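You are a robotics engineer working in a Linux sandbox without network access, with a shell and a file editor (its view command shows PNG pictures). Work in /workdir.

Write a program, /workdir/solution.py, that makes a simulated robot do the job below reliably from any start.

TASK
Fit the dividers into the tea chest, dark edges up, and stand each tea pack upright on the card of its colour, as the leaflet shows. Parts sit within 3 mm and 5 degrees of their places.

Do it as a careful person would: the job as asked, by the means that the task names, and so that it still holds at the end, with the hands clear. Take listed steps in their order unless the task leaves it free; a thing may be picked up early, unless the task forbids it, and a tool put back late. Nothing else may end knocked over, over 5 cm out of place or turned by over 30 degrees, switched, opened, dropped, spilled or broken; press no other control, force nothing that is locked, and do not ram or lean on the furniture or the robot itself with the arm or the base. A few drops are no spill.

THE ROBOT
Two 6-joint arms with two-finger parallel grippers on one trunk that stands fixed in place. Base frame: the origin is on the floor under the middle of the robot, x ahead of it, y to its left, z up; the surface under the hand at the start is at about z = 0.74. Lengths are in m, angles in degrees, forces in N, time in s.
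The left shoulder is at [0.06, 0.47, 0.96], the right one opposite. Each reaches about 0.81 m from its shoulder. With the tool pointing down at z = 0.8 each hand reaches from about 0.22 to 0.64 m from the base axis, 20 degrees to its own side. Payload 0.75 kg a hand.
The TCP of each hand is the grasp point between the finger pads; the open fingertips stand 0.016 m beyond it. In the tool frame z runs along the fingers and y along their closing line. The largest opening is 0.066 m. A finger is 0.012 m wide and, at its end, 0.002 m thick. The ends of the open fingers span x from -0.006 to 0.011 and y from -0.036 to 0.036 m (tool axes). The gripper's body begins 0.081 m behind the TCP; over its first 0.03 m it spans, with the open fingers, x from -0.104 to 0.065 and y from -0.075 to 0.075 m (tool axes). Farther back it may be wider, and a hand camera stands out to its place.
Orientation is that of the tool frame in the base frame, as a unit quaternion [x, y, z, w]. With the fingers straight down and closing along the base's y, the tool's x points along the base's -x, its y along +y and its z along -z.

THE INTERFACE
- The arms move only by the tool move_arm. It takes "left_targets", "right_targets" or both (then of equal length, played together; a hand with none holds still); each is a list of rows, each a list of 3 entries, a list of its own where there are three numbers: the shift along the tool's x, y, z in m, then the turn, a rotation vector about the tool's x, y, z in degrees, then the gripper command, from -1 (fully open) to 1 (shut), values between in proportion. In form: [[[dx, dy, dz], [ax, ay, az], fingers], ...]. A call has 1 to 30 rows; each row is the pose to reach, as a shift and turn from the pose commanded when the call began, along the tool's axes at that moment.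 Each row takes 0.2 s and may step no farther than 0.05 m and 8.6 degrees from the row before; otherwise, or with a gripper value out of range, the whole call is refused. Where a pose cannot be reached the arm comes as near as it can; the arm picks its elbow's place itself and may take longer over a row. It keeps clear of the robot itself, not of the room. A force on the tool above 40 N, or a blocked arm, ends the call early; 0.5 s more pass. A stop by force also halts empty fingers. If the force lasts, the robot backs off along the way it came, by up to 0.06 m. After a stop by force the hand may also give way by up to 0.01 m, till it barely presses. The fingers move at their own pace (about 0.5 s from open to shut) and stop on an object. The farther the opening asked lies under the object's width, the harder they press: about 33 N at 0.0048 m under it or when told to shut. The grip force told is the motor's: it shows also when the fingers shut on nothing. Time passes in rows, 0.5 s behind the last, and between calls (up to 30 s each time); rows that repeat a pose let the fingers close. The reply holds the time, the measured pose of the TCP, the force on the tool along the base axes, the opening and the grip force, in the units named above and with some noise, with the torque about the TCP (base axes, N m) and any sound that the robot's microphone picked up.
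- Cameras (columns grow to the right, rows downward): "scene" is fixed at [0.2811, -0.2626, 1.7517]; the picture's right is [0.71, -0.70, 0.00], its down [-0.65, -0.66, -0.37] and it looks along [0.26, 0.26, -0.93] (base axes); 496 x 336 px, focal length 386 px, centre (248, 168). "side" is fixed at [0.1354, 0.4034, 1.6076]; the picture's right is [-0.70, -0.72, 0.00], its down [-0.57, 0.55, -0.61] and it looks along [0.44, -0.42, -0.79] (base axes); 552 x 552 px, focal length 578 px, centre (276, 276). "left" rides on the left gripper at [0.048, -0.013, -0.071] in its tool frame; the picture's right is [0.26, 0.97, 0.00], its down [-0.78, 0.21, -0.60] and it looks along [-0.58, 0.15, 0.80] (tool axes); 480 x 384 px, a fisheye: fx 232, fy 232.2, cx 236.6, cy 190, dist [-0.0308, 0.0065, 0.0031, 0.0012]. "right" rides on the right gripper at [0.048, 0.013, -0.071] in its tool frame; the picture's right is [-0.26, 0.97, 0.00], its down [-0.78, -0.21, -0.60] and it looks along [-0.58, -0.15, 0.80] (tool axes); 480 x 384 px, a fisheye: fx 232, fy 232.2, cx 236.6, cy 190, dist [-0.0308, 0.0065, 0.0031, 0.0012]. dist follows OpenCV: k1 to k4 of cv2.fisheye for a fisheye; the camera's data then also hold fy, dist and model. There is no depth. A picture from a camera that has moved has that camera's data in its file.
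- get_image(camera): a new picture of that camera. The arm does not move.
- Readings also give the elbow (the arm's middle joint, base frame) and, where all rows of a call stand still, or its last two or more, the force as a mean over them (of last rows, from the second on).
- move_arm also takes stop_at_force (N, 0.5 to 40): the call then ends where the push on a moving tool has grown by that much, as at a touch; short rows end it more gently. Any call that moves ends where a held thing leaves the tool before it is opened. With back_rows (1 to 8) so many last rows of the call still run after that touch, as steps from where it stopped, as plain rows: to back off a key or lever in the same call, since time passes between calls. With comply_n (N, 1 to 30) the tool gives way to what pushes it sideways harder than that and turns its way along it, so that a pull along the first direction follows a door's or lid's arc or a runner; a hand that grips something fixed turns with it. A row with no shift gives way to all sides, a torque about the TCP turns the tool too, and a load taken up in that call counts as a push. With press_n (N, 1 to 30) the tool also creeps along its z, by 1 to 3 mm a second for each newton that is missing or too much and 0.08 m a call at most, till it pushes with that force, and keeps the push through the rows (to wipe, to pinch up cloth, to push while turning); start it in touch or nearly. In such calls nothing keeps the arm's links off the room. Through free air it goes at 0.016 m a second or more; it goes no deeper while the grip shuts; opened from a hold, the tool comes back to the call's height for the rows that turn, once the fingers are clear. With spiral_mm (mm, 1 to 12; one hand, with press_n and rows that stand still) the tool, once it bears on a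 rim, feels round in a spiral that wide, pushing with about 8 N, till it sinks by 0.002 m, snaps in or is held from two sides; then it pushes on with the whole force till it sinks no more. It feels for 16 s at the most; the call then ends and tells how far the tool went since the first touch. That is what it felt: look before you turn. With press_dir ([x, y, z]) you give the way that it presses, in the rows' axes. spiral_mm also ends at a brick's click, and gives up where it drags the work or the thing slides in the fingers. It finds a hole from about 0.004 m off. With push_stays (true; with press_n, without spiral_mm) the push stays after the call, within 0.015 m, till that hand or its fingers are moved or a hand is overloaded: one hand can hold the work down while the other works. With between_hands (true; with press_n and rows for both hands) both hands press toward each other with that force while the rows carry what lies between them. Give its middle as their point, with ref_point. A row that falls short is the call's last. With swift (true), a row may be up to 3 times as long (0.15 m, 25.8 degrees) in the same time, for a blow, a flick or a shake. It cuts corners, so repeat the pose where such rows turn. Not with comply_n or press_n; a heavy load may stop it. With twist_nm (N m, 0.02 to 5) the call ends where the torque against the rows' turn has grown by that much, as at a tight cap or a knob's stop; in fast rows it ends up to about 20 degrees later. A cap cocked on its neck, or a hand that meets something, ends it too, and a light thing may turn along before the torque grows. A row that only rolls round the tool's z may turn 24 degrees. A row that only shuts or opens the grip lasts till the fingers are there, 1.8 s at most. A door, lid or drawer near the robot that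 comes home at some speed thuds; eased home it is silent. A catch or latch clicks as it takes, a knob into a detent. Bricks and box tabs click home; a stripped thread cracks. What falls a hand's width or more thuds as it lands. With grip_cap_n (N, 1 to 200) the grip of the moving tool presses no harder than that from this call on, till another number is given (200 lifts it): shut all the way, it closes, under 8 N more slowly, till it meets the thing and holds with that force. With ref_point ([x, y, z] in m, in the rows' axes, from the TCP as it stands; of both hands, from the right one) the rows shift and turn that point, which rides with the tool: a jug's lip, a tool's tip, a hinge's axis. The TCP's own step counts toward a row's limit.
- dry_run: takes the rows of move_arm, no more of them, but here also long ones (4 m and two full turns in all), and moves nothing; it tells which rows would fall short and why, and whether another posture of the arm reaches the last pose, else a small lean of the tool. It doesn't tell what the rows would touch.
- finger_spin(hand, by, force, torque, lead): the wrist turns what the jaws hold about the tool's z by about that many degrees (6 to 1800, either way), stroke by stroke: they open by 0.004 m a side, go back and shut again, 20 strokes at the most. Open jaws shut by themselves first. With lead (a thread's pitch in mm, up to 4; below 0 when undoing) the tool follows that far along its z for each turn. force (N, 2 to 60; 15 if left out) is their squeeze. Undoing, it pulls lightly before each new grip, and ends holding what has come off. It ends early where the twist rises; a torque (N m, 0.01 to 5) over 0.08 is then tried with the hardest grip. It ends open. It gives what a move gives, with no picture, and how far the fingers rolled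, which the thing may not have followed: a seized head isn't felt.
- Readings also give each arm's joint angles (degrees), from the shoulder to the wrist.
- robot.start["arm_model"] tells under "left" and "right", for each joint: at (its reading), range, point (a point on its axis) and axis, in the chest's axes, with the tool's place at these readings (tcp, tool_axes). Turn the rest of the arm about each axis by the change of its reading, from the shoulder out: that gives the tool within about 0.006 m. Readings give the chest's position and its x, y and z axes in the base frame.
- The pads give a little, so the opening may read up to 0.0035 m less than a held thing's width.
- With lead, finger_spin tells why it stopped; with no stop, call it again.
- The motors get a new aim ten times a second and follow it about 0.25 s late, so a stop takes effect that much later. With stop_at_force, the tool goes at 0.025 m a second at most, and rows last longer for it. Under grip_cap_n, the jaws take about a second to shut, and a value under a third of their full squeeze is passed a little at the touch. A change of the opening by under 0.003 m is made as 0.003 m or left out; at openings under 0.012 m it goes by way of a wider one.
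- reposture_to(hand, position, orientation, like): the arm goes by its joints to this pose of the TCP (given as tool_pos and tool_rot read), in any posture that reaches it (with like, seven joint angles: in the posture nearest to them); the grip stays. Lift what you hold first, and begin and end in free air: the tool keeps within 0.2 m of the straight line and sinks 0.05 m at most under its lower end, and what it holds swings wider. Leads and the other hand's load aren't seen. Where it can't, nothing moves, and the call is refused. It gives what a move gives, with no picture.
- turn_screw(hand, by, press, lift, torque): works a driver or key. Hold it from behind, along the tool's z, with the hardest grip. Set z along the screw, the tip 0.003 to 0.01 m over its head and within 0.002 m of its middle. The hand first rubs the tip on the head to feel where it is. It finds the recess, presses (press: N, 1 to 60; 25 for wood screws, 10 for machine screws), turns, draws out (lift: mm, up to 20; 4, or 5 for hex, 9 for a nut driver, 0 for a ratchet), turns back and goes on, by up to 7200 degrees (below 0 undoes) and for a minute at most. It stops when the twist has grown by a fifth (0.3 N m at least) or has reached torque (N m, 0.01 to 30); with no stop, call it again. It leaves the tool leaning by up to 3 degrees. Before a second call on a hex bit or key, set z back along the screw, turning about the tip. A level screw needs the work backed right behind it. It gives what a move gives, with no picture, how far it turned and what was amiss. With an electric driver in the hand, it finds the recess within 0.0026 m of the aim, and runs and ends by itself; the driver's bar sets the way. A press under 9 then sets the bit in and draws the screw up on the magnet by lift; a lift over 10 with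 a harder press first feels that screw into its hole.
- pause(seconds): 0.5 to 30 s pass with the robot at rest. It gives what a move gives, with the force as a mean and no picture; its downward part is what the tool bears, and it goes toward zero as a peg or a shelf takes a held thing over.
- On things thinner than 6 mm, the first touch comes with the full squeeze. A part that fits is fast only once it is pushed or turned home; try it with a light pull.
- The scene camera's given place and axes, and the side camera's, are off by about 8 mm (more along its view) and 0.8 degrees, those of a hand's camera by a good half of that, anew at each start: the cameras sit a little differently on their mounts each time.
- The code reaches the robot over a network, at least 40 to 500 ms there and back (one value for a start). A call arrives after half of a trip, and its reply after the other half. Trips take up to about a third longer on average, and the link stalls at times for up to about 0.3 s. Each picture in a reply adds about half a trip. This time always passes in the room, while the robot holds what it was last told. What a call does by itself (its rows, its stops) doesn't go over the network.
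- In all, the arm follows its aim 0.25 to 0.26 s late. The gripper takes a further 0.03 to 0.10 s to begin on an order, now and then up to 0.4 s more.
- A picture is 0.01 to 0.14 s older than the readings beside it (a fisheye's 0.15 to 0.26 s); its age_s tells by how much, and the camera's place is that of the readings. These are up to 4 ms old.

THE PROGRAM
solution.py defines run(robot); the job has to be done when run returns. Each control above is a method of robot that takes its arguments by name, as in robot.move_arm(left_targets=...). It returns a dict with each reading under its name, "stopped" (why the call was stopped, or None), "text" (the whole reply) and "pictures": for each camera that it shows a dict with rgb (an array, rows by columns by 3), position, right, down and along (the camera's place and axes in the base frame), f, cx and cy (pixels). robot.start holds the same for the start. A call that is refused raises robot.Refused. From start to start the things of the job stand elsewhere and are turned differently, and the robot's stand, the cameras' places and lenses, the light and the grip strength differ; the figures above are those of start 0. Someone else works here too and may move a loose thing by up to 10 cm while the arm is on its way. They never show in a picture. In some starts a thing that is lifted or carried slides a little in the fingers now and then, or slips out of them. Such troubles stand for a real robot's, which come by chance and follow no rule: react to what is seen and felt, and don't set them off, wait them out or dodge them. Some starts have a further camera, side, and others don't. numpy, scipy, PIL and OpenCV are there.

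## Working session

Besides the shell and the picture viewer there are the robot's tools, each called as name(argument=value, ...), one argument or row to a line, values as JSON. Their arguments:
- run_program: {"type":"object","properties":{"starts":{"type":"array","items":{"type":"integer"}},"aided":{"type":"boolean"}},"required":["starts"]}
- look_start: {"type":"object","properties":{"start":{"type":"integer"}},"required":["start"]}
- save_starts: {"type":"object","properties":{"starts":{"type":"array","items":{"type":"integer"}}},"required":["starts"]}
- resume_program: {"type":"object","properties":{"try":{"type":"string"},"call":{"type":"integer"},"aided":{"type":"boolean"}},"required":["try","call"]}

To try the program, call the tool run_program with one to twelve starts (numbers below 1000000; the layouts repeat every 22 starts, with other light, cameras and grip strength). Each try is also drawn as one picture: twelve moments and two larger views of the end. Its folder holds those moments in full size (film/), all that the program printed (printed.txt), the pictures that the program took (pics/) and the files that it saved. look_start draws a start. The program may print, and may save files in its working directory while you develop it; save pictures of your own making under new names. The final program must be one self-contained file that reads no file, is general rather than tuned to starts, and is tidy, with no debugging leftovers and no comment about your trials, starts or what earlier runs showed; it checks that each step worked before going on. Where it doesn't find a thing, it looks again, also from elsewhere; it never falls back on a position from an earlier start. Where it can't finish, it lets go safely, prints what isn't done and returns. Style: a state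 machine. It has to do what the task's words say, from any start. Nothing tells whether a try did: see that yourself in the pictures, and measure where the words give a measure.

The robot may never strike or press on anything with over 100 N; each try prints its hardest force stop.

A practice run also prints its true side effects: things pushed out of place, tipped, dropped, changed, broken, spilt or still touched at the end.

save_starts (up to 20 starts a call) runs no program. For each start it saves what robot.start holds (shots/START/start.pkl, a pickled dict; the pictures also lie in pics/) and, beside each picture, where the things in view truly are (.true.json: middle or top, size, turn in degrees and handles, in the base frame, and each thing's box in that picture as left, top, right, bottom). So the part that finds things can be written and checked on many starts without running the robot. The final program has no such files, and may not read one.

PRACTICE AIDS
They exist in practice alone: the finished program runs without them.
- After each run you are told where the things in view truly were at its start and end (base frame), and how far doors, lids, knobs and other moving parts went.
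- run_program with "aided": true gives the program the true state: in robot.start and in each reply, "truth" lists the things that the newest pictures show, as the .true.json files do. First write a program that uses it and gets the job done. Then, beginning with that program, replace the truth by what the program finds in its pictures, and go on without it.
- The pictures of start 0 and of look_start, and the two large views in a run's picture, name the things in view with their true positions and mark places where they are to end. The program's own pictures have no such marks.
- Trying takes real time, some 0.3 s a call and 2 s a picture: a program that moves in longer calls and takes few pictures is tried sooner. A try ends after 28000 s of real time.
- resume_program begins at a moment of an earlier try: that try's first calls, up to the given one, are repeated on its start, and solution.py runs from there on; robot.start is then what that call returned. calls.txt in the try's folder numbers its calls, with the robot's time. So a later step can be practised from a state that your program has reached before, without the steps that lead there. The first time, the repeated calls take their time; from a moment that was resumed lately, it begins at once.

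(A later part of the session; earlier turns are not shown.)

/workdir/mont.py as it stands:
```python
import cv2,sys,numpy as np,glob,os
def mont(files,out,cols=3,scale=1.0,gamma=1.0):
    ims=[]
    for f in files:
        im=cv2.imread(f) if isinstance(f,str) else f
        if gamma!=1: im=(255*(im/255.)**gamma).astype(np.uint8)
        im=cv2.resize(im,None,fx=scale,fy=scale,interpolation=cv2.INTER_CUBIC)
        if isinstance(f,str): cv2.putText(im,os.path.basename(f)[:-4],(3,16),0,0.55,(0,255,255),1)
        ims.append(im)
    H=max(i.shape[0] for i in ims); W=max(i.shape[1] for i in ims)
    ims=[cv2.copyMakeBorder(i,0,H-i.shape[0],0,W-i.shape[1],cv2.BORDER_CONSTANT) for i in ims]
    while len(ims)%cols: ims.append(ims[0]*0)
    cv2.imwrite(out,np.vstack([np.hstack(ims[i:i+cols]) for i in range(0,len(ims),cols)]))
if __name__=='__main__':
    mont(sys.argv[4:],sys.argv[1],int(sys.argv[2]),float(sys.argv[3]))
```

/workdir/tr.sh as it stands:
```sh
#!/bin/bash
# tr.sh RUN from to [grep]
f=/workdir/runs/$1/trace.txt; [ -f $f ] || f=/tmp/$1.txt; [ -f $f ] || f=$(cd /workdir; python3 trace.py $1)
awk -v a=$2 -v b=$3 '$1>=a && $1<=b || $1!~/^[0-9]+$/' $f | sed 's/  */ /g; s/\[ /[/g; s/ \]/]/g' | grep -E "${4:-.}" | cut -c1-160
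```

```bash
cd /workdir && cat src/10_geometry.py src/20_vision.py; cat trace.py | head -70; (time (OMP_NUM_THREADS=1 python3 trace.py 025_start34 & OMP_NUM_THREADS=1 python3 trace.py 025_start43; wait))
```

```text
from collections import Counter
from contextlib import suppress
from copy import deepcopy
from itertools import product

import cv2
import numpy as np
from scipy.ndimage import gaussian_filter1d, grey_dilation
from scipy.optimize import least_squares, linear_sum_assignment
from scipy.spatial.transform import Rotation

MM = 0.001


# ---------------------------------------------------------------- geometry

def pose(rotation=np.eye(3), position=(0, 0, 0)):
    frame = np.eye(4)
    frame[:3, :3], frame[:3, 3] = rotation, position
    return frame


def shift(x=0.0, y=0.0, z=0.0):
    return pose(position=(x, y, z))


def offset(x=0.0, y=0.0, z=0.0):
    """A shift given in mm."""
    return shift(x * MM, y * MM, z * MM)


def turn(axis, degrees):
    return pose(Rotation.from_euler(axis, degrees, degrees=True).as_matrix())


def inverse(frame):
    return pose(frame[:3, :3].T, -frame[:3, :3].T @ frame[:3, 3])


def carry(frame, points):
    return np.asarray(points, float) @ frame[:3, :3].T + frame[:3, 3]


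def from_vector(vector):
    """A frame from a shift (m) and a rotation vector (rad)."""
    return pose(Rotation.from_rotvec(vector[3:]).as_matrix(), vector[:3])


def to_vector(frame):
    return np.r_[frame[:3, 3], Rotation.from_matrix(frame[:3, :3]).as_rotvec()]


def orthonormal(columns):
    left, _, right = np.linalg.svd(np.array(columns, float).T)
    return left @ right


def unit(vectors):
    return vectors / (np.linalg.norm(vectors, axis=-1, keepdims=True) + 1e-12)


def heading(frame):
    return np.degrees(np.arctan2(frame[1, 0], frame[0, 0]))


def wrapped(degrees, period=360.0):
    return (degrees + period / 2) % period - period / 2


def gap(first, second):
    """Distance (m) and angle (degrees) between two frames."""
    vector = to_vector(inverse(first) @ second)
    return np.linalg.norm(vector[:3]), np.degrees(np.linalg.norm(vector[3:]))


def blend(first, second, share):
    return first @ from_vector(share * to_vector(inverse(first) @ second))


def doubt(millimetres, degrees, frame=np.eye(4)):
    """Covariance of a pose that is unsure by so much along and about the axes of frame."""
    sigma = np.r_[np.broadcast_to(millimetres, 3) * MM, np.radians(np.broadcast_to(degrees, 3))]
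    rotation = frame[:3, :3]
    lever = np.cross(frame[:3, 3], rotation.T).T
    adjoint = np.block([[rotation, lever], [np.zeros((3, 3)), rotation]])
    return adjoint @ np.diag(sigma ** 2) @ adjoint.T


# ---------------------------------------------------------------- pictures

TABLE = 0.74
BENCH = (0.20, 0.80, -0.58, 0.58)
HUES = {"red": (0, 9), "orange": (24, 8), "yellow": (50, 11), "green": (125, 35),
        "blue": (218, 22), "purple": (283, 25)}


def ramp(value, low, high):
    return np.clip((value - low) / (high - low), 0.0, 1.0)


def likeness(rgb, colour, faded=False):
    """How much white-balanced pixels look like the named colour, from 0 to 1; faded allows for glare and shade."""
    hsv = cv2.cvtColor(np.ascontiguousarray(rgb, np.float32), cv2.COLOR_RGB2HSV)
    hue, saturation, value = hsv[..., 0], hsv[..., 1], hsv[..., 2]
    if colour == "white":
        return ramp(saturation, 0.28, 0.18) * ramp(value, 170, 225)
    if colour == "black":
        return ramp(saturation * value, 24, 12) * ramp(value, 125, 95)
    if colour == "table":
        return ramp(saturation, 0.2, 0.12) * ramp(value, 60, 100)
    if colour == "wood":
        return ramp(abs(hue - 36), 11, 7) * ramp(saturation, 0.28, 0.37) * ramp(value, 30, 60)
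    if colour == "brown":
        return ramp(abs(wrapped(hue - 20)), 28, 20) * ramp(saturation, 0.1, 0.2)
    if colour == "cool":
        return ramp(abs(hue - 200), 115, 100) * ramp(saturation, 0.25, 0.4) * ramp(value, 40, 70)
    middle, spread = HUES[colour]
    least = {"red": 0.4, "orange": 0.4, "yellow": 0.22 - 0.17 * ramp(value, 240, 252)}.get(colour, 0.22)
    if faded:
        least, spread, value = least * (0.9 - 0.6 * ramp(value, 160, 220)), 1.2 * spread, 3 * value
    return (ramp(abs(wrapped(hue - middle)), 1.5 * spread, 0.8 * spread)
            * ramp(saturation, least, least + 0.12) * ramp(saturation * value, 15, 35))


class View:
    """One picture with its lens, its place, and the part of it that is free of the fingers."""

    def __init__(self, picture, place=None, balance=None):
        self.rgb = cv2.GaussianBlur(picture["rgb"].astype(np.float32), (0, 0), 0.6)
        self.focal = np.array([picture["f"], picture.get("fy", picture["f"])])
        self.centre = np.array([picture["cx"], picture["cy"]])
        self.distortion = picture.get("dist")
        self.place = self.told_place(picture) if place is None else place
        self.free = np.zeros(self.rgb.shape[:2], np.uint8)
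        self.free[2:-2, 2:-2] = 1
        if self.distortion is not None:
            rows, columns = np.indices(self.free.shape)
            self.free[np.hypot(columns - self.centre[0], rows - self.centre[1]) > 234] = 0
        self.balance = self.table_balance() if balance is None else balance
        self.rgb *= 1 + (self.balance - 1) * ramp(self.rgb[..., 1:2], 254, 235)

    @staticmethod
    def told_place(picture):
        return pose(orthonormal([picture["right"], picture["down"], picture["along"]]), picture["position"])

    def pixels(self, points, frame=np.eye(4)):
        """Where points, given in frame, lie in the picture."""
        seen = carry(inverse(self.place) @ frame, points)
        if self.distortion is None:
            return seen[..., :2] / seen[..., 2:] * self.focal + self.centre
        radius = np.hypot(seen[..., :1], seen[..., 1:2]) + 1e-12
        angle = np.minimum(np.arctan2(radius, seen[..., 2:]), 1.7)
        stretch = np.polyval([*self.distortion[::-1], 1.0], angle ** 2)
        return seen[..., :2] * (angle * stretch / radius) * self.focal + self.centre

    @staticmethod
    def sample(image, pixels):
        return cv2.remap(image, pixels.astype(np.float32), None, cv2.INTER_LINEAR)

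    def table_balance(self):
        """Gains that turn the grey table neutral."""
        pixels = self.pixels(grid((0.21, 0.6, -0.5, 0.5), TABLE, 5 * MM))
        colours = self.sample(self.rgb, pixels)[self.sample(self.free, pixels) > 0]
        colours = colours[(colours.min(1) > 90) & (colours.max(1) < 250)]
        if len(colours) < 20:
            return np.ones(3, np.float32)
        tint = np.ptp(colours, axis=1) / colours.max(1)
        colours = colours[tint < np.percentile(tint, 20) + 0.1]
        return np.median(colours.mean(1, keepdims=True) / colours, axis=0)

    def cover(self, corners, frame, margin=3):
        """Rule out the pixels of a convex body."""
        corners = np.asarray(corners, float)
        share = np.linspace(0, 1, 9)[:, None, None, None]
        points = (corners[:, None] * share + corners[None] * (1 - share)).reshape(-1, 3)
        outline = cv2.convexHull(np.round(self.pixels(points, frame)).astype(np.int32))
        cv2.fillConvexPoly(self.free, outline, 0)
        cv2.polylines(self.free, [outline], True, 0, 2 * margin)


def grid(area, height, step):
    x, y = np.meshgrid(np.arange(area[0] + step / 2, area[1], step),
                       np.arange(area[2] + step / 2, area[3], step), indexing="ij")
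    return np.stack([x, y, np.full_like(x, height)], axis=-1)


def around(point, reach):
    return point[0] - reach, point[0] + reach, point[1] - reach, point[1] + reach


def search(view, layers, level, area, headings):
    """Slide a pattern of coloured layers (colour, weight, points) over an area.

    Returns the best pose and its score; a perfect match scores the sum of the positive weights.
    """
    step = 3 * MM
    half = int(max(np.linalg.norm(points[:, :2], axis=1).max() for *_, points in layers) / step) + 2
    wide = np.add(area, np.array([-1, 1, -1, 1]) * half * step)
    maps = []
    for colour, weight, points in layers:
        cells = grid(wide, level + points[0, 2], step)
        pixels = view.pixels(cells)
        seen = view.sample(likeness(view.rgb, colour), pixels)
        seen = cv2.morphologyEx(seen, cv2.MORPH_CLOSE, np.ones((3, 3)))
        maps.append(weight * np.where(view.sample(view.free, pixels) > 0, seen, 0.4).astype(np.float32))
    best = None, -np.inf
    for angle in headings:
        total = 0.0
        for (*_, points), values in zip(layers, maps):
            kernel = np.zeros((2 * half + 1, 2 * half + 1), np.float32)
            spots = np.round(carry(turn("z", angle), points)[:, :2] / step).astype(int) + half
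            np.add.at(kernel, tuple(spots.T), 1.0 / len(spots))
            total = total + cv2.filter2D(values, -1, kernel)[half:-half, half:-half]
        row, column = np.unravel_index(total.argmax(), total.shape)
        if total[row, column] > best[1]:
            best = shift(*cells[row + half, column + half, :2], level) @ turn("z", angle), total[row, column]
    return best


# ---------------------------------------------------------------- fitting outlines

class Shape:
    """Edges to look for, and the boxes that can hide them. Measures are given in mm."""

    def __init__(self):
        self.points, self.along, self.inward = np.zeros((3, 0, 3))
        self.kinds = np.zeros(0, object)
        self.boxes = []

    def line(self, start, end, inward, kind, spacing=4.0):
        start, end = np.array(start, float), np.array(end, float)
        count = max(2, int(np.linalg.norm(end - start) / spacing + 0.123))
        points = start + (end - start) * ((np.arange(count) + 0.7) / (count + 0.4))[:, None]
        self.points = np.vstack([self.points, points * MM])
        self.along = np.vstack([self.along, np.tile(unit(end - start), (count, 1))])
        self.inward = np.vstack([self.inward, np.tile(unit(np.array(inward, float)), (count, 1))])
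        self.kinds = np.append(self.kinds, [kind] * count)

    def rectangle(self, x0, x1, y0, y1, z, kind, sides="xXyY", spacing=4.0):
        lines = {"x": ((x0, y0, z), (x0, y1, z), (x1 - x0, 0, 0)), "X": ((x1, y0, z), (x1, y1, z), (x0 - x1, 0, 0)),
                 "y": ((x0, y0, z), (x1, y0, z), (0, y1 - y0, 0)), "Y": ((x0, y1, z), (x1, y1, z), (0, y0 - y1, 0))}
        for side in sides:
            self.line(*lines[side], kind, spacing)

    def box(self, corner, opposite, eye=None, outline=None, crease=None, spacing=4.0):
        """A solid box; with eye, also its outline and its inner creases as seen from there."""
        low, high = np.minimum(corner, opposite) * 1.0, np.maximum(corner, opposite) * 1.0
        self.boxes.append((np.eye(4), low * MM, high * MM))
        if eye is None:
            return
        for axis in range(3):
            across = [(axis + 1) % 3, (axis + 2) % 3]
            for signs in np.array([(-1, -1), (-1, 1), (1, -1), (1, 1)]):
                start, end, inward = low.copy(), high.copy(), np.zeros(3)
                start[across] = end[across] = np.where(signs > 0, high[across], low[across])
                inward[across] = -signs
                facing = unit(eye / MM - (start + end) / 2)[across] * signs
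                if facing.min() < 0 < facing.max() and outline:
                    self.line(start, end, inward, outline, spacing)
                elif facing.min() > 0.06 and crease:
                    self.line(start, end, inward, crease, spacing)

    def add(self, other, frame, edges=True):
        self.boxes += [(frame @ inner, low, high) for inner, low, high in other.boxes]
        if edges:
            self.points = np.vstack([self.points, carry(frame, other.points)])
            self.along = np.vstack([self.along, other.along @ frame[:3, :3].T])
            self.inward = np.vstack([self.inward, other.inward @ frame[:3, :3].T])
            self.kinds = np.append(self.kinds, other.kinds)
        return self

    def distance(self, points):
        """Roughly how far each point is from the boxes; inside, it is below zero."""
        least = np.inf
        for frame, low, high in self.boxes:
            local = carry(inverse(frame), points)
            least = np.minimum(least, np.maximum(low - local, local - high).max(-1))
        return least

    def visible(self, eye):
        shown = np.ones(len(self.points), bool)
        for frame, low, high in self.boxes:
            origin = carry(inverse(frame), eye)
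            rays = carry(inverse(frame), self.points) - origin + 1e-12
            first, second = (low + 0.1 * MM - origin) / rays, (high - 0.1 * MM - origin) / rays
            enter, leave = np.minimum(first, second).max(1), np.maximum(first, second).min(1)
            shown &= ~((enter < leave) & (enter < 1) & (leave > 0))
        return shown


def plausible(kind, inner, outer):
    """How well the colours on the two sides of a step suit this kind of edge, from 0 to 1."""
    lighter = np.log((inner.max(-1) + 15) / (outer.max(-1) + 15))
    if kind == "light":
        return ramp(lighter, 0.0, 0.12)
    if kind == "dark":
        return ramp(-lighter, 0.0, 0.12)
    if kind == "finger":
        return ramp(-lighter, 0.1, 0.4) * ramp(inner.max(-1), 130, 90) * ramp(outer.max(-1), 50, 90)
    if kind == "strip":
        return ramp((outer - inner) @ np.array([0.5, 0.5, -0.8]), 2, 10) * (1 - 0.7 * likeness(inner, "wood"))
    if kind == "wood":
        return 0.35 + 0.65 * likeness(inner, "wood")
    if kind == "card":
        return np.maximum(ramp(lighter, 0.0, 0.12), likeness(outer, "brown") - 0.7 * likeness(inner, "brown"))
    if kind == "tray":
        return likeness(inner, "brown") * likeness(outer, "table")
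    colour, *crease = kind.split()
    if colour == "white":
        inside, outside = (ramp(np.ptp(rgb, axis=-1) / (rgb.max(-1) + 1), 0.42, 0.3) * ramp(rgb.max(-1), 55, 85)
                           for rgb in (inner, outer))
        return inside * (outside if crease else 0.6 + 0.4 * ramp(lighter, 0.0, 0.12))
    inside, outside = (np.maximum(likeness(rgb, colour), 0.7 * likeness(rgb, colour, faded=True)) for rgb in (inner, outer))
    return np.maximum(inside * (outside if crease else 1 - 0.5 * outside), 0.28)


class Steps:
    """The colour steps that lie across a shape's edges in a picture, near where a pose puts them."""

    PITCH = 0.5

    def __init__(self, view, shape, frame, root, least_reach):
        shown = shape.visible(carry(inverse(frame), view.place[:3, 3]))
        shown &= view.sample(view.free, view.pixels(shape.points, frame)[None])[0] > 0
        self.count = int(shown.sum())
        if self.count < 8:
            return
        self.points, self.kinds = shape.points[shown], shape.kinds[shown]
        self.spots = view.pixels(self.points, frame)
        slope = np.stack([view.pixels(self.points + 1e-5 * axis, frame) - self.spots for axis in np.eye(3)], 1) / 1e-5
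        tangent = unit(np.einsum("ni,nij->nj", shape.along[shown], slope))
        normal = tangent[:, ::-1] * (-1, 1)
        self.normal = normal * np.sign(np.einsum("ni,nij,nj->n", shape.inward[shown], slope, normal))[:, None]
        push = np.einsum("nij,nj->ni", slope, self.normal)
        self.effect = np.hstack([push, np.cross(self.points, push)]) @ root
        self.spread = np.linalg.norm(self.effect, axis=1)
        self.reach = int(np.clip(3 * np.percentile(self.spread, 90), 5, 60)) if least_reach is None else least_reach
        offsets = np.arange(-self.reach - 2, self.reach + 2.1, self.PITCH)
        track = self.spots[:, None] + offsets[:, None] * self.normal[:, None]
        colours = sum(view.sample(view.rgb, track + side * tangent[:, None]) for side in (-1, 0, 1)) / 3
        free = view.sample(view.free, track) > 0
        change = np.linalg.norm(colours[:, 4:] - colours[:, :-4] + colours[:, 3:-1] - colours[:, 1:-3], axis=-1)
        before, here, after = change[:, 1:-3], change[:, 2:-2], change[:, 3:-1]
        self.offsets = offsets[4:-4] + self.PITCH * np.clip(
            0.5 * (before - after) / np.minimum(before - 2 * here + after, -1e-6), -0.5, 0.5)
        contrast = here * np.clip(70 / (colours[:, 4:-4].max(-1) + 1), 1, 2)
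        self.weights = ramp(contrast, 6, 40) ** 0.5 * ((here > before) & (here >= after) & free[:, 8:] & free[:, :-8])
        for kind in set(self.kinds):
            rows = self.kinds == kind
            self.weights[rows] *= plausible(kind, colours[rows, 7:-1], colours[rows, 1:-7])

    def best_guess(self):
        """The change of pose, in units of its doubt, that explains the most steps."""
        random = np.random.default_rng(0)
        leaders, scale = np.zeros((1, 6)), 1.2
        for draws in (4000, 2000, 1500, 1000, 1000):
            width = max(0.8, 0.25 * scale * np.median(self.spread)) / self.PITCH
            span = np.arange(-int(2 * width), int(2 * width) + 1)
            table = grey_dilation(self.weights, structure=-(span[None] / (2 * width)) ** 2, mode="constant")
            table[:, [0, -1]] = 0
            guesses = leaders[random.integers(len(leaders), size=draws)] + scale * random.normal(size=(draws, 6))
            guesses = np.vstack([leaders, guesses])
            cells = np.round((guesses @ self.effect.T + self.reach) / self.PITCH).astype(int)
            score = table[np.arange(self.count), np.clip(cells, 0, table.shape[1] - 1)].mean(1)
            leaders = guesses[np.argsort(0.003 * (guesses ** 2).sum(1) - score)[:30]]
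            scale *= 0.45
        return leaders[0]

    def nearest(self, width):
        """For each point the offset of the likeliest step close by, and the trust in it."""
        trust = self.weights / (1 + (self.offsets / width) ** 2) ** 2
        choice = np.arange(self.count), trust.argmax(1)
        return self.offsets[choice], trust[choice]


class Fit:
    """A shape's pose in a picture: frame, its covariance, and the share of the edges that were found."""

    def __init__(self, view, outline, frame, covariance):
        self.frame, self.covariance, self.quality, self.count, self.found = frame, covariance, 0.0, 0, 0
        root = np.linalg.cholesky(covariance + 1e-12 * np.eye(6))
        change = np.zeros(6)
        for share, width in ((1, None), (0.3, None), (1, 3.0), (1, 2.0), (1, 1.5), (1, 1.2), (1, 1.2)):
            if width is None or width > 2:
                shape = outline(carry(inverse(self.frame), view.place[:3, 3]))
            steps = Steps(view, shape, self.frame, share * root, width and 4)
            if steps.count < 8:
                return
            if width is None:
                change = change + share * steps.best_guess()
            else:
                offsets, trust = steps.nearest(width)
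                information = steps.effect.T @ (steps.effect * trust[:, None]) + np.eye(6)
                change = change + np.linalg.solve(information, steps.effect.T @ (offsets * trust) - change)
            self.frame = frame @ from_vector(root @ change)
        self.covariance = root @ np.linalg.inv(information) @ root.T
        self.count, self.found = steps.count, (trust > 0.2).sum()
        self.quality = self.found / np.hypot(self.count, 50)
        self.steps = steps
"""trace.py RUN: replay a try, write runs/RUN/trace.txt and annotated pictures to /tmp/tr/RUN/NNNN.jpg"""
import sys,os,replay,lib,traceback
from lib import np,cv2,fmt
def trace(run,hook=None):
    ns,rob=replay.load(run); out=open(f'/workdir/runs/{run}/trace.txt','w') if os.access(f'/workdir/runs/{run}',os.W_OK) else open(f'/tmp/{run}.txt','w'); d=f'/tmp/tr/{run}'; os.makedirs(d,exist_ok=True)
    def P(*a): print(f'{rob.i:4d}',*a,file=out)
    ns['print']=lambda *a:P('PRINT',*a); inv=ns['inverse']; st={'fit':None}
    def wrap(cls,name,before=None,after=None):
        if cls is None: f=ns[name]
        elif name in ns[cls].__dict__: f=getattr(ns[cls],name)
        else: return
        def g(*a,**k):
            if before: before(*a,**k)
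            r=f(*a,**k)
            if after: after(r,*a,**k)
            return r
        g.__name__=name
        if cls is None: ns[name]=g
        else: setattr(ns[cls],name,g)
    def afit(f,w,view,thing,frame,cov,*a,**k):
        if not st.get('quiet'): P(f'      fit {thing.name} q={f.quality:.2f} n={f.count} d=',fmt(inv(frame)@f.frame))
        if not hasattr(view,'fits'): view.fits={}; view.i=rob.i
        if thing not in view.fits or f.quality>=view.fits[thing].quality: view.fits[thing]=f
        im=lib.canvas(view,2,mask=False)
        for g in view.fits.values(): lib.drawfit(im,g)
        cv2.putText(im,f'{view.i} '+' '.join(f'{t.name[:6]} {g.quality:.2f}' for t,g in view.fits.items()),(5,25),0,0.8,(0,255,255),2)
        cv2.imwrite(f'{d}/{view.i:04d}.jpg',im,[1,92])
    wrap('World','fit',after=afit)
    wrap('World','seek',before=lambda *a:st.update(quiet=1),after=lambda r,w,views,part,*a:P('   SOUGHT',[round(float(v.fits[part].quality),2) for v in views],part.carrier and 'seated',(part.frame[:3,3]*1e3).round(),'up',part.frame[:3,2].round(2)))
    wrap('Arm','look',before=lambda *a:st.update(quiet=0))
    def amove(r,arm,*t,**k):
        e=ns['to_vector'](arm.frame@inv(t[-1])); rep=rob.log[rob.i][2]; F=st['fit']; x=''
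        if F and F.part.carrier is arm: x='  at '+(str(F.ends().ravel().round(1)) if hasattr(F,'ends') else fmt(F.place()))
        P(f"   {'move' if k.get('free',True) else 'FEEL'} {arm.side[0]} {(t[-1][:3,3]*1e3).round(0)} err {((arm.frame-t[-1])[:3,3]*1e3).round(1)} {np.degrees(e[3:]).round(1)} w={arm.width:.1f} F={rep[arm.side+'_ft_force']}{x}")
    wrap('Arm','move',after=amove)
    def asend(r,arm,*a,**k):
        t=rob.log[rob.i][2]['text']
        for l in t.split('\n'):
            if not any(l.startswith(p) for p in('time','left_','right_','chest ','truth','left joints','right joints')) and l.strip() and l not in st: st[l]=1; P('TEXT',l[:200])
    wrap('Arm','send',after=asend)
    wrap('Arm','grip',after=lambda r,arm,*a:P('   grip',a,'w=%.1f'%arm.width))
    wrap(None,'find_biases',after=lambda r,arms,*a:P('   bias',[a.bias for a in arms]))
    wrap('Arm','find_mount',after=lambda r,arm,*a:P('   mount',r,fmt(arm.mount@inv(arm.told_mount))))
    def aheld(r,w,view,part):
        d=ns['to_vector'](inv(st['held'])@part.local)
        if abs(d[:3]).max()>.003 or abs(d[3:]).max()>.04: P('   SLID',part.name,fmt(inv(st['held'])@part.local))
    wrap('World','locate_held',before=lambda w,v,part:st.update(held=part.local),after=aheld)
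    wrap('Part','error',after=lambda r,p:P('   CHECK',p.name,'%.1f'%r,fmt(inv(p.seat)@p.local)))
    wrap('Fitting','__init__',after=lambda r,F,*a:st.update(fit=F))
    wrap('Fitting','look',after=lambda r,F,*a,**k:P('   SEEN',F.ends().ravel().round(1) if hasattr(F,'ends') else '',fmt(F.place())))
    for cls in('DividerFitting','PackFitting'):
        for n,f in list(ns[cls].__dict__.items()):
            if callable(f) and n not in('cornered','ends'): wrap(cls,n,before=lambda *a,n=n,**k:P('  >',n))
    for n,f in list(ns['Job'].__dict__.items()):
        if callable(f) and f.__code__.co_argcount==1 and n not in('run','step_done','holding'): wrap('Job',n,before=lambda j,n=n:P('STATE',n,j.part and j.part.name,'t=%.0f'%rob.time))
    if hook: hook(ns,rob,wrap,P)
    try: replay.play(ns,rob)
    except Exception: P(traceback.format_exc())
    out.close(); return out.name
if __name__=='__main__':
    for r in sys.argv[1:]: print(trace(r))
/workdir/runs/025_start34/trace.txt
/workdir/runs/025_start43/trace.txt
real	0m56.000s
user	1m25.403s
sys	0m1.357s
```

```bash
cd /workdir && grep -n "STATE" runs/025_start34/trace.txt | head -20; a=$(grep "STATE fit_part" runs/025_start34/trace.txt | head -1 | awk '{print $1}'); ./tr.sh 025_start34 $((a-8)) $((a+32))
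```

```text
1:   0 STATE survey None t=0
2:   3 STATE calibrate None t=6
50:  35 STATE bring_tray None t=64
77:  49 STATE bring_chest None t=88
92:  64 STATE fit_long_divider None t=114
93:  64 STATE pick_part long divider t=114
107:  75 STATE fit_part long divider t=134
240: 103 STATE back_off long divider t=196
243: 105 STATE fit_part long divider t=200
364: 131 STATE back_off long divider t=255
367: 133 STATE fit_part long divider t=259
486: 157 STATE back_off long divider t=312
489: 159 STATE fit_part long divider t=316
610: 185 STATE give_up long divider t=371
620: 194 STATE return_tray None t=391
642: 209 STATE return_chest None t=411
652: 219 STATE finish None t=436
654: 221 STATE report None t=440
 67 move l [598. 293. 870.] err [-2.3 -0.2 0.2] [0.2 0.3 0.4] w=29.9 F=[-3.4, 1.1, 0.2]
 68 fit divider holder q=0.82 n=778 d= [3.4 -2.2 -0.4] [-0.16 -0.6 -0.01]
 68 fit long divider q=0.79 n=309 d= [0.3 0.1 -0.1] [-0.02 -0.2 0.04]
 69 move l [602. 291. 825.] err [-1.9 1.7 -4.] [0.3 0.5 0.3] w=29.9 F=[0.4, -0.4, 1.1]
 70 move l [602. 291. 825.] err [-1. -0. -2.5] [0.3 0.3 -0.2] w=29.9 F=[0.1, -0.6, -1.4]
 71 fit divider holder q=0.80 n=507 d= [-0.8 0.3 -0.6] [-0.37 -0.52 0.05]
 71 fit long divider q=0.80 n=270 d= [-0.4 0.1 0.6] [0.23 0.06 -0.05]
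 72 move l [601. 292. 789.] err [0.2 -0.6 -1.2] [0.1 -0.1 -0.1] w=29.9 F=[0.9, -0.3, 0.5]
 73 fit divider holder q=0.77 n=367 d= [-0.3 0.4 -0.8] [-0.33 -0.45 0.02]
 73 fit long divider q=0.84 n=279 d= [-0.6 -0. 0.4] [0.11 0.26 0.07]
 74 grip (0.0, 200) w=6.8
 75 move l [601. 291. 859.] err [-1.4 -0.2 -7.5] [0. 0.6 -0.] w=6.8 F=[1.0, -0.1, -2.5]
 75 STATE fit_part long divider t=134
 75 > run
 76 move l [333. -5. 865.] err [-2.4 1.3 -0.2] [0.5 0.2 -0.3] w=6.8 F=[-0.4, 2.3, -0.2] at [8.2 -2.1 66.6 5.8 -3.2 97.]
 77 fit long divider q=0.56 n=81 d= [-0.2 0. 0.2] [0.28 0.49 0.05]
 77 fit long divider q=0.55 n=80 d= [3.7 0.2 0.6] [0.44 1.25 0.3]
 77 fit long divider q=0.55 n=80 d= [3.8 0.1 6.5] [0.42 1.2 0.28]
 77 fit long divider q=0.50 n=87 d= [2.6 0.4 8.1] [0.29 3.71 0.4]
 77 fit long divider q=0.62 n=78 d= [1.6 -0.6 7.5] [0.59 -3.77 -0.26]
 77 fit long divider q=0.56 n=80 d= [-0.9 0.1 6.3] [0.38 0.99 0.18]
 77 fit long divider q=0.56 n=81 d= [-0.8 0.1 12.1] [0.37 1. 0.16]
 77 fit long divider q=0.42 n=96 d= [0.8 0.1 2.2] [0.43 0.14 0.25]
 77 fit long divider q=0.56 n=80 d= [-5.5 0. 6.2] [0.35 0.75 0.09]
 77 fit long divider q=0.56 n=80 d= [-5.4 0. 12.] [0.33 0.78 0.07]
 77 fit chest q=0.94 n=460 d= [0.7 0.6 -0.9] [-0.1 -0.04 0.17]
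 77 SEEN [8.5 -1.5 68.7 6.3 -3.8 97.4] [7.4 -2.6 83.1] [0.26 -8.65 -0.7]
 78 move l [333. -4. 864.] err [-0.6 -0.7 1.] [0.3 -0.3 -0.2] w=6.8 F=[0.8, -2.3, 0.2] at [10.5 -0.2 67.5 7.9 -0.8 98.6]
 78 > enter_near_slot
 79 move l [334. -4. 834.] err [-0.3 2. 0.6] [0.1 -0.1 -0.2] w=6.8 F=[0.1, 0.4, 0.1] at [7.9 0.1 36.9 5.3 -0.7 68.7]
 80 move l [334. -4. 834.] err [-0.1 1.3 -0.5] [0.2 -0. 0.2] w=6.8 F=[-1.2, 2.5, 0.9] at [8.6 -0.3 35.9 5.9 0.3 67.4]
 81 move l [334. -4. 834.] err [0.3 0.4 -0.6] [0.1 0.1 0.2] w=6.8 F=[-2.6, 3.4, 0.0] at [9.6 0.1 35.6 6.9 0.6 67.4]
 82 FEEL l [333. 7. 834.] err [-0.6 -3.9 1.] [-0.4 -0.3 -0.3] w=6.8 F=[1.4, -5.1, -1.5] at [3.2 -0.1 36.7 0.3 -1.1 70.1]
 83 fit long divider q=0.58 n=82 d= [-0.5 0.1 -0.5] [0.35 0.49 0.07]
 83 fit long divider q=0.56 n=83 d= [3.6 0.2 -0.5] [0.47 1.17 0.25]
 83 fit long divider q=0.57 n=83 d= [3.7 0.2 5.4] [0.46 1.12 0.23]
 83 fit long divider q=0.57 n=83 d= [3.8 0.2 11.4] [0.46 1.09 0.21]
 83 fit long divider q=0.56 n=84 d= [-1. 0.2 -0.6] [0.43 0.93 0.16]
 83 fit long divider q=0.56 n=84 d= [-0.9 0.2 5.3] [0.43 0.91 0.15]
 83 fit long divider q=0.56 n=84 d= [-0.8 0.2 11.3] [0.41 0.87 0.13]
 83 fit long divider q=0.58 n=83 d= [-5.7 0.2 -0.6] [0.41 0.73 0.11]
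 83 fit long divider q=0.58 n=83 d= [-5.6 0.2 5.3] [0.4 0.72 0.1]
 83 fit long divider q=0.58 n=83 d= [-5.6 0.2 11.2] [0.39 0.69 0.09]
 83 fit chest q=0.93 n=409 d= [-0. 1. 0.2] [0.03 -0.11 0.12]
 83 SEEN [3.8 0.2 36.8 1.1 -1. 68.9] [2.5 -0.4 52.8] [0.39 -9.68 -0.34]
 84 move l [333. -4. 835.] err [0.3 -0.3 -0.7] [-0.1 -0.1 0.2] w=6.8 F=[-1.3, 2.8, 0.4] at [10.4 0.1 35.4 7.6 0.7 67.8]
 85 FEEL l [333. 9. 835.] err [-0.6 -2.4 1.] [-0.3 -0.1 -0.3] w=6.8 F=[2.0, -3.1, -0.4] at [0.2 -0.2 36.8 -2.7 -1.2 69.9]
 86 fit long divider q=0.60 n=82 d= [-0.2 0.1 0.2] [0.42 0.01 0.06]
 86 fit long divider q=0.61 n=81 d= [4.2 0.2 0.4] [0.53 0.41 0.19]
 86 fit long divider q=0.59 n=82 d= [4.3 0.2 6.3] [0.52 0.37 0.18]
 86 fit long divider q=0.49 n=88 d= [1.9 0.8 6.] [0.28 4.64 0.7]
 86 fit long divider q=0.61 n=81 d= [-0.5 0.2 0.3] [0.51 0.2 0.12]
 86 fit long divider q=0.61 n=81 d= [-0.4 0.1 6.2] [0.5 0.16 0.1]
 86 fit long divider q=0.59 n=81 d= [-0.3 0.2 12.2] [0.48 0.14 0.1]
 86 fit long divider q=0.58 n=82 d= [-5.1 0.1 0.3] [0.47 -0.05 0.04]
 86 fit long divider q=0.58 n=82 d= [-5. 0.1 6.2] [0.45 -0.09 0.02]
 86 fit long divider q=0.43 n=84 d= [-2.4 0.5 8.6] [0.36 2.31 0.31]
 86 fit chest q=0.92 n=414 d= [0.2 0.2 -0.2] [0.01 -0.08 0.06]
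 86 SEEN [0.2 -0.2 37. -2.7 -1.4 70.] [-1.3 -0.8 53.5] [0.12 -9.97 -0.35]
 86 > enter_far_slot
 87 FEEL l [333. 1. 823.] err [0.3 -0.7 0.5] [0.2 0.1 -0.1] w=6.8 F=[-3.5, 5.1, 2.3] at [-0.9 0.4 36.9 -1. -0.1 38.3]
 88 fit long divider q=0.51 n=84 d= [1.1 0.4 0.4] [0.32 -1.01 0.82]
 88 fit long divider q=0.47 n=107 d= [-3. -0.1 3.1] [0.29 -4.94 0.24]
 88 fit long divider q=0.44 n=109 d= [-3.7 0.1 6.7] [0.17 -3.32 0.44]
 88 fit long divider q=0.45 n=108 d= [-4. 0.1 12.8] [0.18 -3.57 0.36]
 88 fit long divider q=0.65 n=86 d= [4.3 0.6 -1.] [0.17 -0.82 0.87]
 88 fit long divider q=0.66 n=81 d= [6.6 -0.2 11.9] [0.42 -5.49 0.22]
 88 fit long divider q=0.64 n=86 d= [4.5 0.6 10.8] [0.14 -0.85 0.84]
 88 fit long divider q=0.64 n=84 d= [1.9 -0.2 5.9] [0.39 -5.7 0.17]
 88 fit long divider q=0.63 n=87 d= [0.4 0.4 6.4] [0.19 -2.22 0.58]
 88 fit long divider q=0.64 n=86 d= [-0.1 0.6 10.7] [0.1 -1.07 0.77]
 88 SLID long divider [6.6 -0.2 5.9] [-0. -5.49 0.18]
 88 fit chest q=0.90 n=362 d= [-0.5 -0.8 -0.1] [-0.07 -0.01 -0.15]
 88 SEEN [5.3 0.4 33.9 4.3 1. 53.3] [4.8 0.7 43.6] [0.05 -5.82 0.17]
 89 FEEL l [333. 6. 819.] err [-1.2 -3.5 1.6] [-1. -0.2 -0.2] w=6.8 F=[-0.9, -0.4, 1.3] at [1.1 -1. 36.7 1. -1.7 41.9]
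 90 fit long divider q=0.64 n=82 d= [0.6 -0.1 -0.] [0.6 -0.11 0.1]
 90 fit long divider q=0.62 n=78 d= [5.9 -0.2 -0.] [0.63 -0.37 -0.01]
 90 fit long divider q=0.56 n=80 d= [4.1 0.3 1.8] [0.45 2.54 0.42]
 90 fit long divider q=0.56 n=85 d= [3.2 0.6 5.1] [0.33 4.23 0.64]
 90 fit long divider q=0.64 n=82 d= [1. -0.2 -0.] [0.59 -0.39 -0.]
 90 fit long divider q=0.63 n=81 d= [1.2 -0.2 5.9] [0.57 -0.55 -0.05]
 90 fit long divider q=0.62 n=79 d= [1.2 -0.2 11.7] [0.56 -0.48 -0.04]
 90 fit long divider q=0.63 n=83 d= [-3.8 -0.2 -0.1] [0.56 -0.54 -0.03]
 90 fit long divider q=0.63 n=83 d= [-3.8 -0.2 5.9] [0.54 -0.58 -0.04]
 90 fit long divider q=0.63 n=84 d= [-3.8 -0.2 11.7] [0.53 -0.51 -0.03]
 90 fit chest q=0.88 n=366 d= [-0.7 2.5 -0.1] [-0.06 -0.02 -0.03]
 90 SEEN [4.1 0. 36.6 4. -0.7 42.] [4. -0.4 39.3] [0.39 -1.6 -0.23]
 91 FEEL l [332. 5. 796.] err [-0.9 -3.1 0.5] [-0.5 0.1 -0.] w=6.8 F=[-0.1, -1.7, 1.0] at [3.4 -1. 13.9 3.4 -1. 15.7]
 91 > finish
 92 FEEL l [333. 5. 778.] err [-0.1 -3. 7.7] [-0.7 -0.3 0.] w=6.8 F=[-2.8, 2.6, 13.1] at [3.4 -0. 2.8 3.4 0.1 5.1]
 93 fit long divider q=0.62 n=83 d= [0.2 -0.2 -0.1] [0.53 -0.15 0.08]
 93 fit long divider q=0.67 n=78 d= [5.5 -0.2 -0.] [0.58 -0.43 -0.05]
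 93 fit long divider q=0.57 n=61 d= [5.5 -0.4 5.9] [0.39 -0.39 -0.04]
 93 fit long divider q=0.56 n=61 d= [5.6 -0.4 11.8] [0.39 -0.41 -0.05]
 93 fit long divider q=0.59 n=87 d= [-1. 0.3 -4.1] [0.39 2.28 0.4]
 93 fit long divider q=0.56 n=65 d= [0.4 -0.5 5.9] [0.24 -0.24 0.03]
 93 fit long divider q=0.56 n=65 d= [0.9 -0.4 11.8] [0.39 -0.68 -0.12]
 93 fit long divider q=0.44 n=106 d= [-1.7 0.2 -3.7] [0.39 1.85 0.32]
 93 fit long divider q=0.55 n=67 d= [-3.9 -0.4 5.8] [0.35 -0.84 -0.15]
 93 fit long divider q=0.55 n=67 d= [-3.7 -0.4 11.7] [0.38 -0.98 -0.19]
 93 fit chest q=0.80 n=239 d= [0.2 0.9 0.1] [0.01 -0.06 0.09]
 93 SEEN [4.5 0.4 2.2 4.4 0. 5.2] [4.5 0.2 3.7] [0.22 -0.89 -0.11]
 94 FEEL l [333. 6. 776.] err [-0.3 -4.3 9.7] [-0.7 -0.4 0.] w=6.8 F=[-2.2, 0.7, 3.7] at [4.8 -0.2 2.4 4.7 -0.1 5.]
 95 FEEL l [333. 6. 779.] err [-0.2 -4.4 7.3] [-0.7 -0.1 -0.2] w=6.8 F=[-2.7, 1.4, 7.6] at [4.8 0.1 2.4 4.7 -0.7 4.8]
 96 fit long divider q=0.61 n=83 d= [0.3 -0.2 0.] [0.54 -0.24 0.12]
 96 fit long divider q=0.66 n=78 d= [5.4 -0.2 0.2] [0.59 -0.44 0.03]
 96 fit long divider q=0.56 n=61 d= [5.4 -0.3 6.1] [0.39 -0.4 0.04]
 96 fit long divider q=0.56 n=61 d= [5.5 -0.3 12.] [0.39 -0.43 0.02]
 96 fit long divider q=0.63 n=84 d= [0.6 -0.2 0.2] [0.55 -0.53 0.02]
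 96 fit long divider q=0.56 n=66 d= [0.7 -0.4 6.] [0.37 -0.63 -0.02]
 96 fit long divider q=0.53 n=68 d= [-1.3 0.2 7.9] [0.05 2.45 0.58]
 96 fit long divider q=0.65 n=85 d= [-4.1 -0.3 0.1] [0.5 -0.83 -0.06]
 96 fit long divider q=0.55 n=67 d= [-4. -0.4 6.] [0.35 -0.84 -0.07]
 96 fit long divider q=0.56 n=68 d= [-3.8 -0.3 11.9] [0.39 -1. -0.12]
 96 fit chest q=0.81 n=235 d= [-0.2 0. 0.2] [-0.01 -0. 0.02]
 96 SEEN [5. 0.5 1.9 5. -0.2 5.] [5. 0.2 3.4] [0.25 -0.92 -0.19]
 97 FEEL l [333. 6. 776.] err [0. -5.2 9.3] [-0.7 -0.3 -0.2] w=6.8 F=[-1.7, 0.9, 1.5] at [5.6 0.4 1.8 5.6 -0.3 4.3]
 98 FEEL l [332. 6. 779.] err [0.1 -5. 6.6] [-1.1 -0.5 -0.2] w=6.8 F=[-1.3, -0.7, 13.3] at [5.7 0.5 1.3 5.6 -0.2 4.8]
 99 fit long divider q=0.63 n=83 d= [0.1 -0.3 0.1] [0.35 -0.03 -0.03]
 99 fit long divider q=0.62 n=83 d= [4.8 -0.3 0.2] [0.4 0.13 -0.02]
 99 fit long divider q=0.54 n=65 d= [4.5 -0.4 6.1] [0.21 0.41 0.07]
 99 fit long divider q=0.55 n=65 d= [5.3 -0.3 12.] [0.39 -0.16 -0.12]
 99 fit long divider q=0.64 n=83 d= [0. -0.3 0.2] [0.37 -0.06 -0.07]
 99 fit long divider q=0.56 n=66 d= [0.3 -0.3 6.1] [0.35 -0.27 -0.14]
 99 fit long divider q=0.54 n=66 d= [0.5 -0.3 12.] [0.37 -0.37 -0.17]
 99 fit long divider q=0.44 n=106 d= [-2.3 0.2 -3.4] [0.23 2.29 0.34]
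 99 fit long divider q=0.56 n=66 d= [-4.5 -0.4 6.1] [0.29 -0.38 -0.15]
 99 fit long divider q=0.54 n=67 d= [-4.2 -0.3 12.] [0.36 -0.64 -0.23]
 99 fit chest q=0.81 n=231 d= [0.1 0.1 -0.1] [-0.01 -0.03 0.]
 99 SEEN [5.6 0.6 1.5 5.6 -0.4 5.3] [5.6 0.1 3.4] [0.26 -1.14 -0.3]
 101 FEEL l [333. 7. 776.] err [0. -4.4 9.] [-0.7 -0.3 -0.2] w=6.8 F=[-1.0, 0.5, 7.4] at [4.8 0.4 1.6 4.8 -0.2 3.9]
 102 FEEL l [332. 7. 779.] err [0.1 -4.3 6.4] [-0.7 -0.3 -0.1] w=6.8 F=[-2.1, 0.7, 13.3] at [4.8 0.2 1.4 4.7 -0.1 4.]
 103 fit long divider q=0.64 n=85 d= [0.1 -0.2 0.2] [0.29 -0.16 -0.04]
 103 fit long divider q=0.65 n=78 d= [4.9 -0.3 0.7] [0.36 -0.16 -0.05]
 103 fit long divider q=0.55 n=61 d= [4.9 -0.3 6.5] [0.31 -0.12 -0.03]
 103 fit long divider q=0.55 n=64 d= [3.1 0.3 8.3] [0.02 2.82 0.51]
 103 fit long divider q=0.62 n=86 d= [-2. 0.3 -3.5] [0.13 2.81 0.51]
 103 fit long divider q=0.53 n=66 d= [0.4 -0.3 6.6] [0.36 -0.59 -0.17]
 103 fit long divider q=0.54 n=65 d= [0.5 -0.3 12.4] [0.36 -0.6 -0.18]
 103 fit long divider q=0.49 n=106 d= [-2.6 0.2 -2.7] [0.18 2.2 0.38]
 103 fit long divider q=0.53 n=67 d= [-4.3 -0.3 6.6] [0.36 -0.85 -0.24]
 103 fit long divider q=0.51 n=72 d= [-6. 0.3 8.1] [0.05 2.11 0.29]
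 103 fit chest q=0.80 n=232 d= [0. 1. 0.1] [0.01 0. 0.05]
 103 SEEN [5.7 0.7 1.5 5.6 -0.1 4.7] [5.7 0.3 3.1] [0.32 -0.96 -0.22]
 103 PRINT fit_part: the long divider does not go home
 103 STATE back_off long divider t=196
 104 FEEL l [333. 2. 785.] err [-0.2 -0.2 -0.1] [0. 0.1 -0.] w=6.8 F=[-2.1, 1.4, 5.2] at [5.9 0.4 1.4 5.9 -0.4 4.5]
 105 move l [333. 2. 871.] err [-1.1 -0.3 -3.4] [0.1 0.1 -0.3] w=6.8 F=[0.6, 0.0, -2.6] at [6.1 0.3 84.1 6.1 -1.5 86.8]
 105 STATE fit_part long divider t=200
 105 > run
 106 move l [332. 4. 860.] err [0.2 0.8 -3.] [0.2 0.1 0.2] w=6.8 F=[0.0, -0.5, -0.4] at [9. -0. 63.5 6.5 0.7 94.8]
 107 fit long divider q=0.50 n=85 d= [0.2 -0.1 0.1] [0.43 0.15 0.04]
 107 fit long divider q=0.62 n=87 d= [-1.6 0.2 -2.3] [0.36 1.84 0.27]
 107 fit long divider q=0.62 n=87 d= [-1.5 0.2 3.6] [0.35 1.81 0.25]
 107 fit long divider q=0.63 n=87 d= [-1.4 0.2 9.4] [0.34 1.76 0.22]
 107 fit long divider q=0.59 n=83 d= [-5.2 -0.1 -0.] [0.41 -0.03 -0.04]
 107 fit long divider q=0.62 n=87 d= [-6.1 0.2 3.5] [0.31 1.5 0.17]
 107 fit long divider q=0.58 n=84 d= [-4.6 0.4 7.9] [0.25 2.69 0.4]
 107 fit long divider q=0.40 n=96 d= [-0.4 0.1 -1.2] [0.41 0.94 0.13]
 107 fit long divider q=0.40 n=105 d= [-2.2 0.3 3.1] [0.31 2.02 0.34]
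 107 fit long divider q=0.39 n=105 d= [-2.1 0.3 8.9] [0.29 1.99 0.33]
 107 SLID long divider [-6.4 0.4 -2.6] [0.05 1.76 0.26]
 107 fit chest q=0.91 n=430 d= [0.2 -0.4 -0.3] [0.03 0.11 -0.02]
 107 SEEN [1.9 -0.2 63. 0.2 1.6 88.5] [1. 0.7 75.7] [0.2 -7.68 0.55]
```

```bash
cd /workdir && tail -22 runs/025_start43/trace.txt | sed 's/  */ /g' | cut -c1-170; tail -3 runs/025_start43/calls.txt | cut -c1-400
```

```text
 500 fit chest q=0.45 n=925 d= [-0.4 -0.7 0.3] [-0.18 0.21 -0.22]
 500 fit chest q=0.30 n=1115 d= [ 1. -0.3 -0.2] [-0.2 0.05 -0.32]
 500 fit chest q=0.29 n=1103 d= [11.8 0.6 -0.2] [0.37 0.27 0.29]
 501 move l [233. -0. 826.] err [ -3.8 7.4 -14.5] [ 1.7 1.3 -0.1] w=66.1 F=[0.3, -0.1, 1.1]
 502 move l [233. -0. 826.] err [-2.4 1.9 -8.9] [1. 0.6 0.1] w=66.1 F=[0.4, 0.4, -1.5]
 503 move l [233. -0. 826.] err [-1.7 2.6 -7. ] [0.7 0.5 0.1] w=66.1 F=[0.2, -3.2, -1.1]
 504 move l [233. -0. 826.] err [-0.7 0.5 -2.2] [0.4 0.4 0.3] w=66.1 F=[0.4, -0.1, -1.8]
 505 move l [233. -0. 801.] err [-2.8 1.5 -2.9] [ 0.5 0.5 -0.2] w=66.1 F=[0.3, 0.1, 0.8]
 506 FEEL l [453. 17. 800.] err [-11.8 -5.6 -7.3] [ 0.3 1.1 -1.1] w=66.1 F=[-5.5, 2.7, 1.0]
 507 FEEL l [411. 11. 873.] err [-2.6 -0.4 -4.7] [ 0.1 1. -0.1] w=66.1 F=[0.3, -1.0, -1.7]
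 508 move l [429. 11. 896.] err [-2.6 -0.3 -1.7] [-0.3 0.6 0.2] w=66.1 F=[-1.0, 2.3, -0.4]
 509 fit chest q=0.35 n=1195 d= [4.8 5.8 0.4] [ 0.33 -0.07 1.5 ]
 509 fit chest q=0.75 n=1172 d= [4.8 8.8 0.2] [-0.33 -0.07 0.68]
 509 fit chest q=0.22 n=1097 d= [ 0.2 -12.1 -2.6] [-0.21 0.66 0.82]
 509 fit chest q=0.46 n=1084 d= [-0.5 0.8 0.2] [0.31 0.32 0.22]
 509 fit chest q=0.46 n=1065 d= [-0.3 -0.6 0.1] [-0.21 0.23 -0.23]
 509 fit chest q=0.34 n=1134 d= [-0.2 -0.4 0.1] [-0.22 -0.19 -0.15]
 509 fit chest q=0.33 n=1196 d= [16.1 0.4 -0.7] [ 0.13 -0.65 0.02]
 509 STATE finish None t=843
 510 move l [426. 11. 930.] err [-3.2 -0.9 -3.6] [-0.4 1. -0.2] w=66.1 F=[0.6, -0.1, -0.8]
 511 PRINT finish: it found no way there; nothing moved
 511 STATE report None t=847
508 842.6 s move_arm
509 842.9 s get_image
510 847.2 s move_arm
```

```bash
cd /workdir && cat show.py | head -30; python3 show.py 025_start34 2 1 77 77r 88 93 && cat held.py t_held.py
```

```text
"""show.py RUN cols scale i j k...: montage of annotated (or raw) pictures"""
import sys,os,cv2,pickle
from mont import mont
run=sys.argv[1]; L=None; ims=[]
for a in sys.argv[4:]:
    raw=a.endswith('r'); i=int(a.rstrip('r')); f=f'/tmp/tr/{run}/{i:04d}.jpg'
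    if os.path.exists(f) and not raw: ims.append(cv2.imread(f)); continue
    L=L or pickle.load(open(f'/workdir/runs/{run}/log.pkl','rb'))
    im=cv2.resize(cv2.imdecode(list(L[i][2]['pictures'].values())[0]['rgb'],1)[:,:,::-1],None,fx=2,fy=2,interpolation=cv2.INTER_CUBIC); cv2.putText(im,str(i),(5,25),0,0.8,(0,255,255),2); ims.append(im)
mont(ims,'/workdir/v/m.png',int(sys.argv[2]),float(sys.argv[3]))
"""collect in-hand views of dividers: held.py RUN"""
import sys,pickle,replay,lib
from lib import np
run=sys.argv[1]; ns,rob=replay.load(run); ns['print']=lambda *a:None; out=[]
f=ns['Fitting'].look
def look(F):
    if 'divider' not in F.part.name: return f(F)
    prior=F.part.local; keep={}; g=F.arm.look
    F.arm.look=lambda: keep.setdefault('v',g())
    try: f(F)
    finally:
        del F.arm.look
        if keep:
            v=keep['v']; w=F.world
            out.append(dict(run=run,i=rob.i,view={**v.__dict__,'rgb':v.rgb.astype(np.float16)},frames=[t.frame for t in w.things()[:8]],k=w.things().index(F.part),prior=prior,post=F.part.local,tool=F.arm.frame,truth=rob.log[rob.i][2]['truth']))
ns['Fitting'].look=look
def stop(j): raise replay.Done('')
ns['Job'].return_tray=stop
try: ns['run'](rob)
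except replay.Done: pass
pickle.dump(out,open(f'/tmp/held/{run}.pkl','wb'))
import os; os.environ['OMP_NUM_THREADS']=os.environ['OPENBLAS_NUM_THREADS']='1'
from lib import *
import glob,types
from multiprocessing import Pool
def one(f):
    R=[]; rng=np.random.default_rng(1); seen=Counter()
    for d in pickle.load(open(f,'rb')):
        seen[d['k']]+=1
        if seen[d['k']]>2: continue
        w=World(); w.packs=[]
        for t,F in zip(w.things(),d['frames']): t.frame=F
        p=w.things()[d['k']]; p.carrier=types.SimpleNamespace(frame=d['tool']); v=View.__new__(View); v.__dict__=d['view']; v.rgb=v.rgb.astype(np.float32)
        p.local=d['post']; c=(p.frame@p.middle)[:3,3]; C=[t for t in d['truth'] if t['name']=='tea chest']; T=[t for t in d['truth'] if np.linalg.norm(c-t['centre'])<.025 and t['name'].endswith(' divider')]
        if not C or not T: continue
        true=np.subtract(T[0]['centre'],C[0]['centre'])+w.chest.frame[:3,3]+(0,0,.0296); row=[]
        for P in (np.eye(4),offset(rng.choice([-5,5])),offset(rng.normal()*2,0,-rng.uniform(3,9))@turn('y',rng.normal()*3)):
            p.local=d['prior']@P
            try: w.locate_held(v,p); row.append(carry(inverse(p.frame@p.middle),true)[[0,2]]/MM)
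            except Setback: row.append([np.nan]*2)
        R.append((d['run'],d['i'],np.array(row)))
    return R
R=sum(Pool(2).map(one,sorted(glob.glob('/tmp/held/*.pkl'))),[]); E=np.array([r[2] for r in R]); print(len(R))
for k,n in enumerate(('as run','x off 5','slid')): print(n,'median',np.nanmedian(E[:,k],0),'rms',np.sqrt(np.nanmean(E[:,k]**2,0)),'>2.5:',(abs(E[:,k])>2.5).sum(0),'lost',np.isnan(E[:,k,0]).sum())
```

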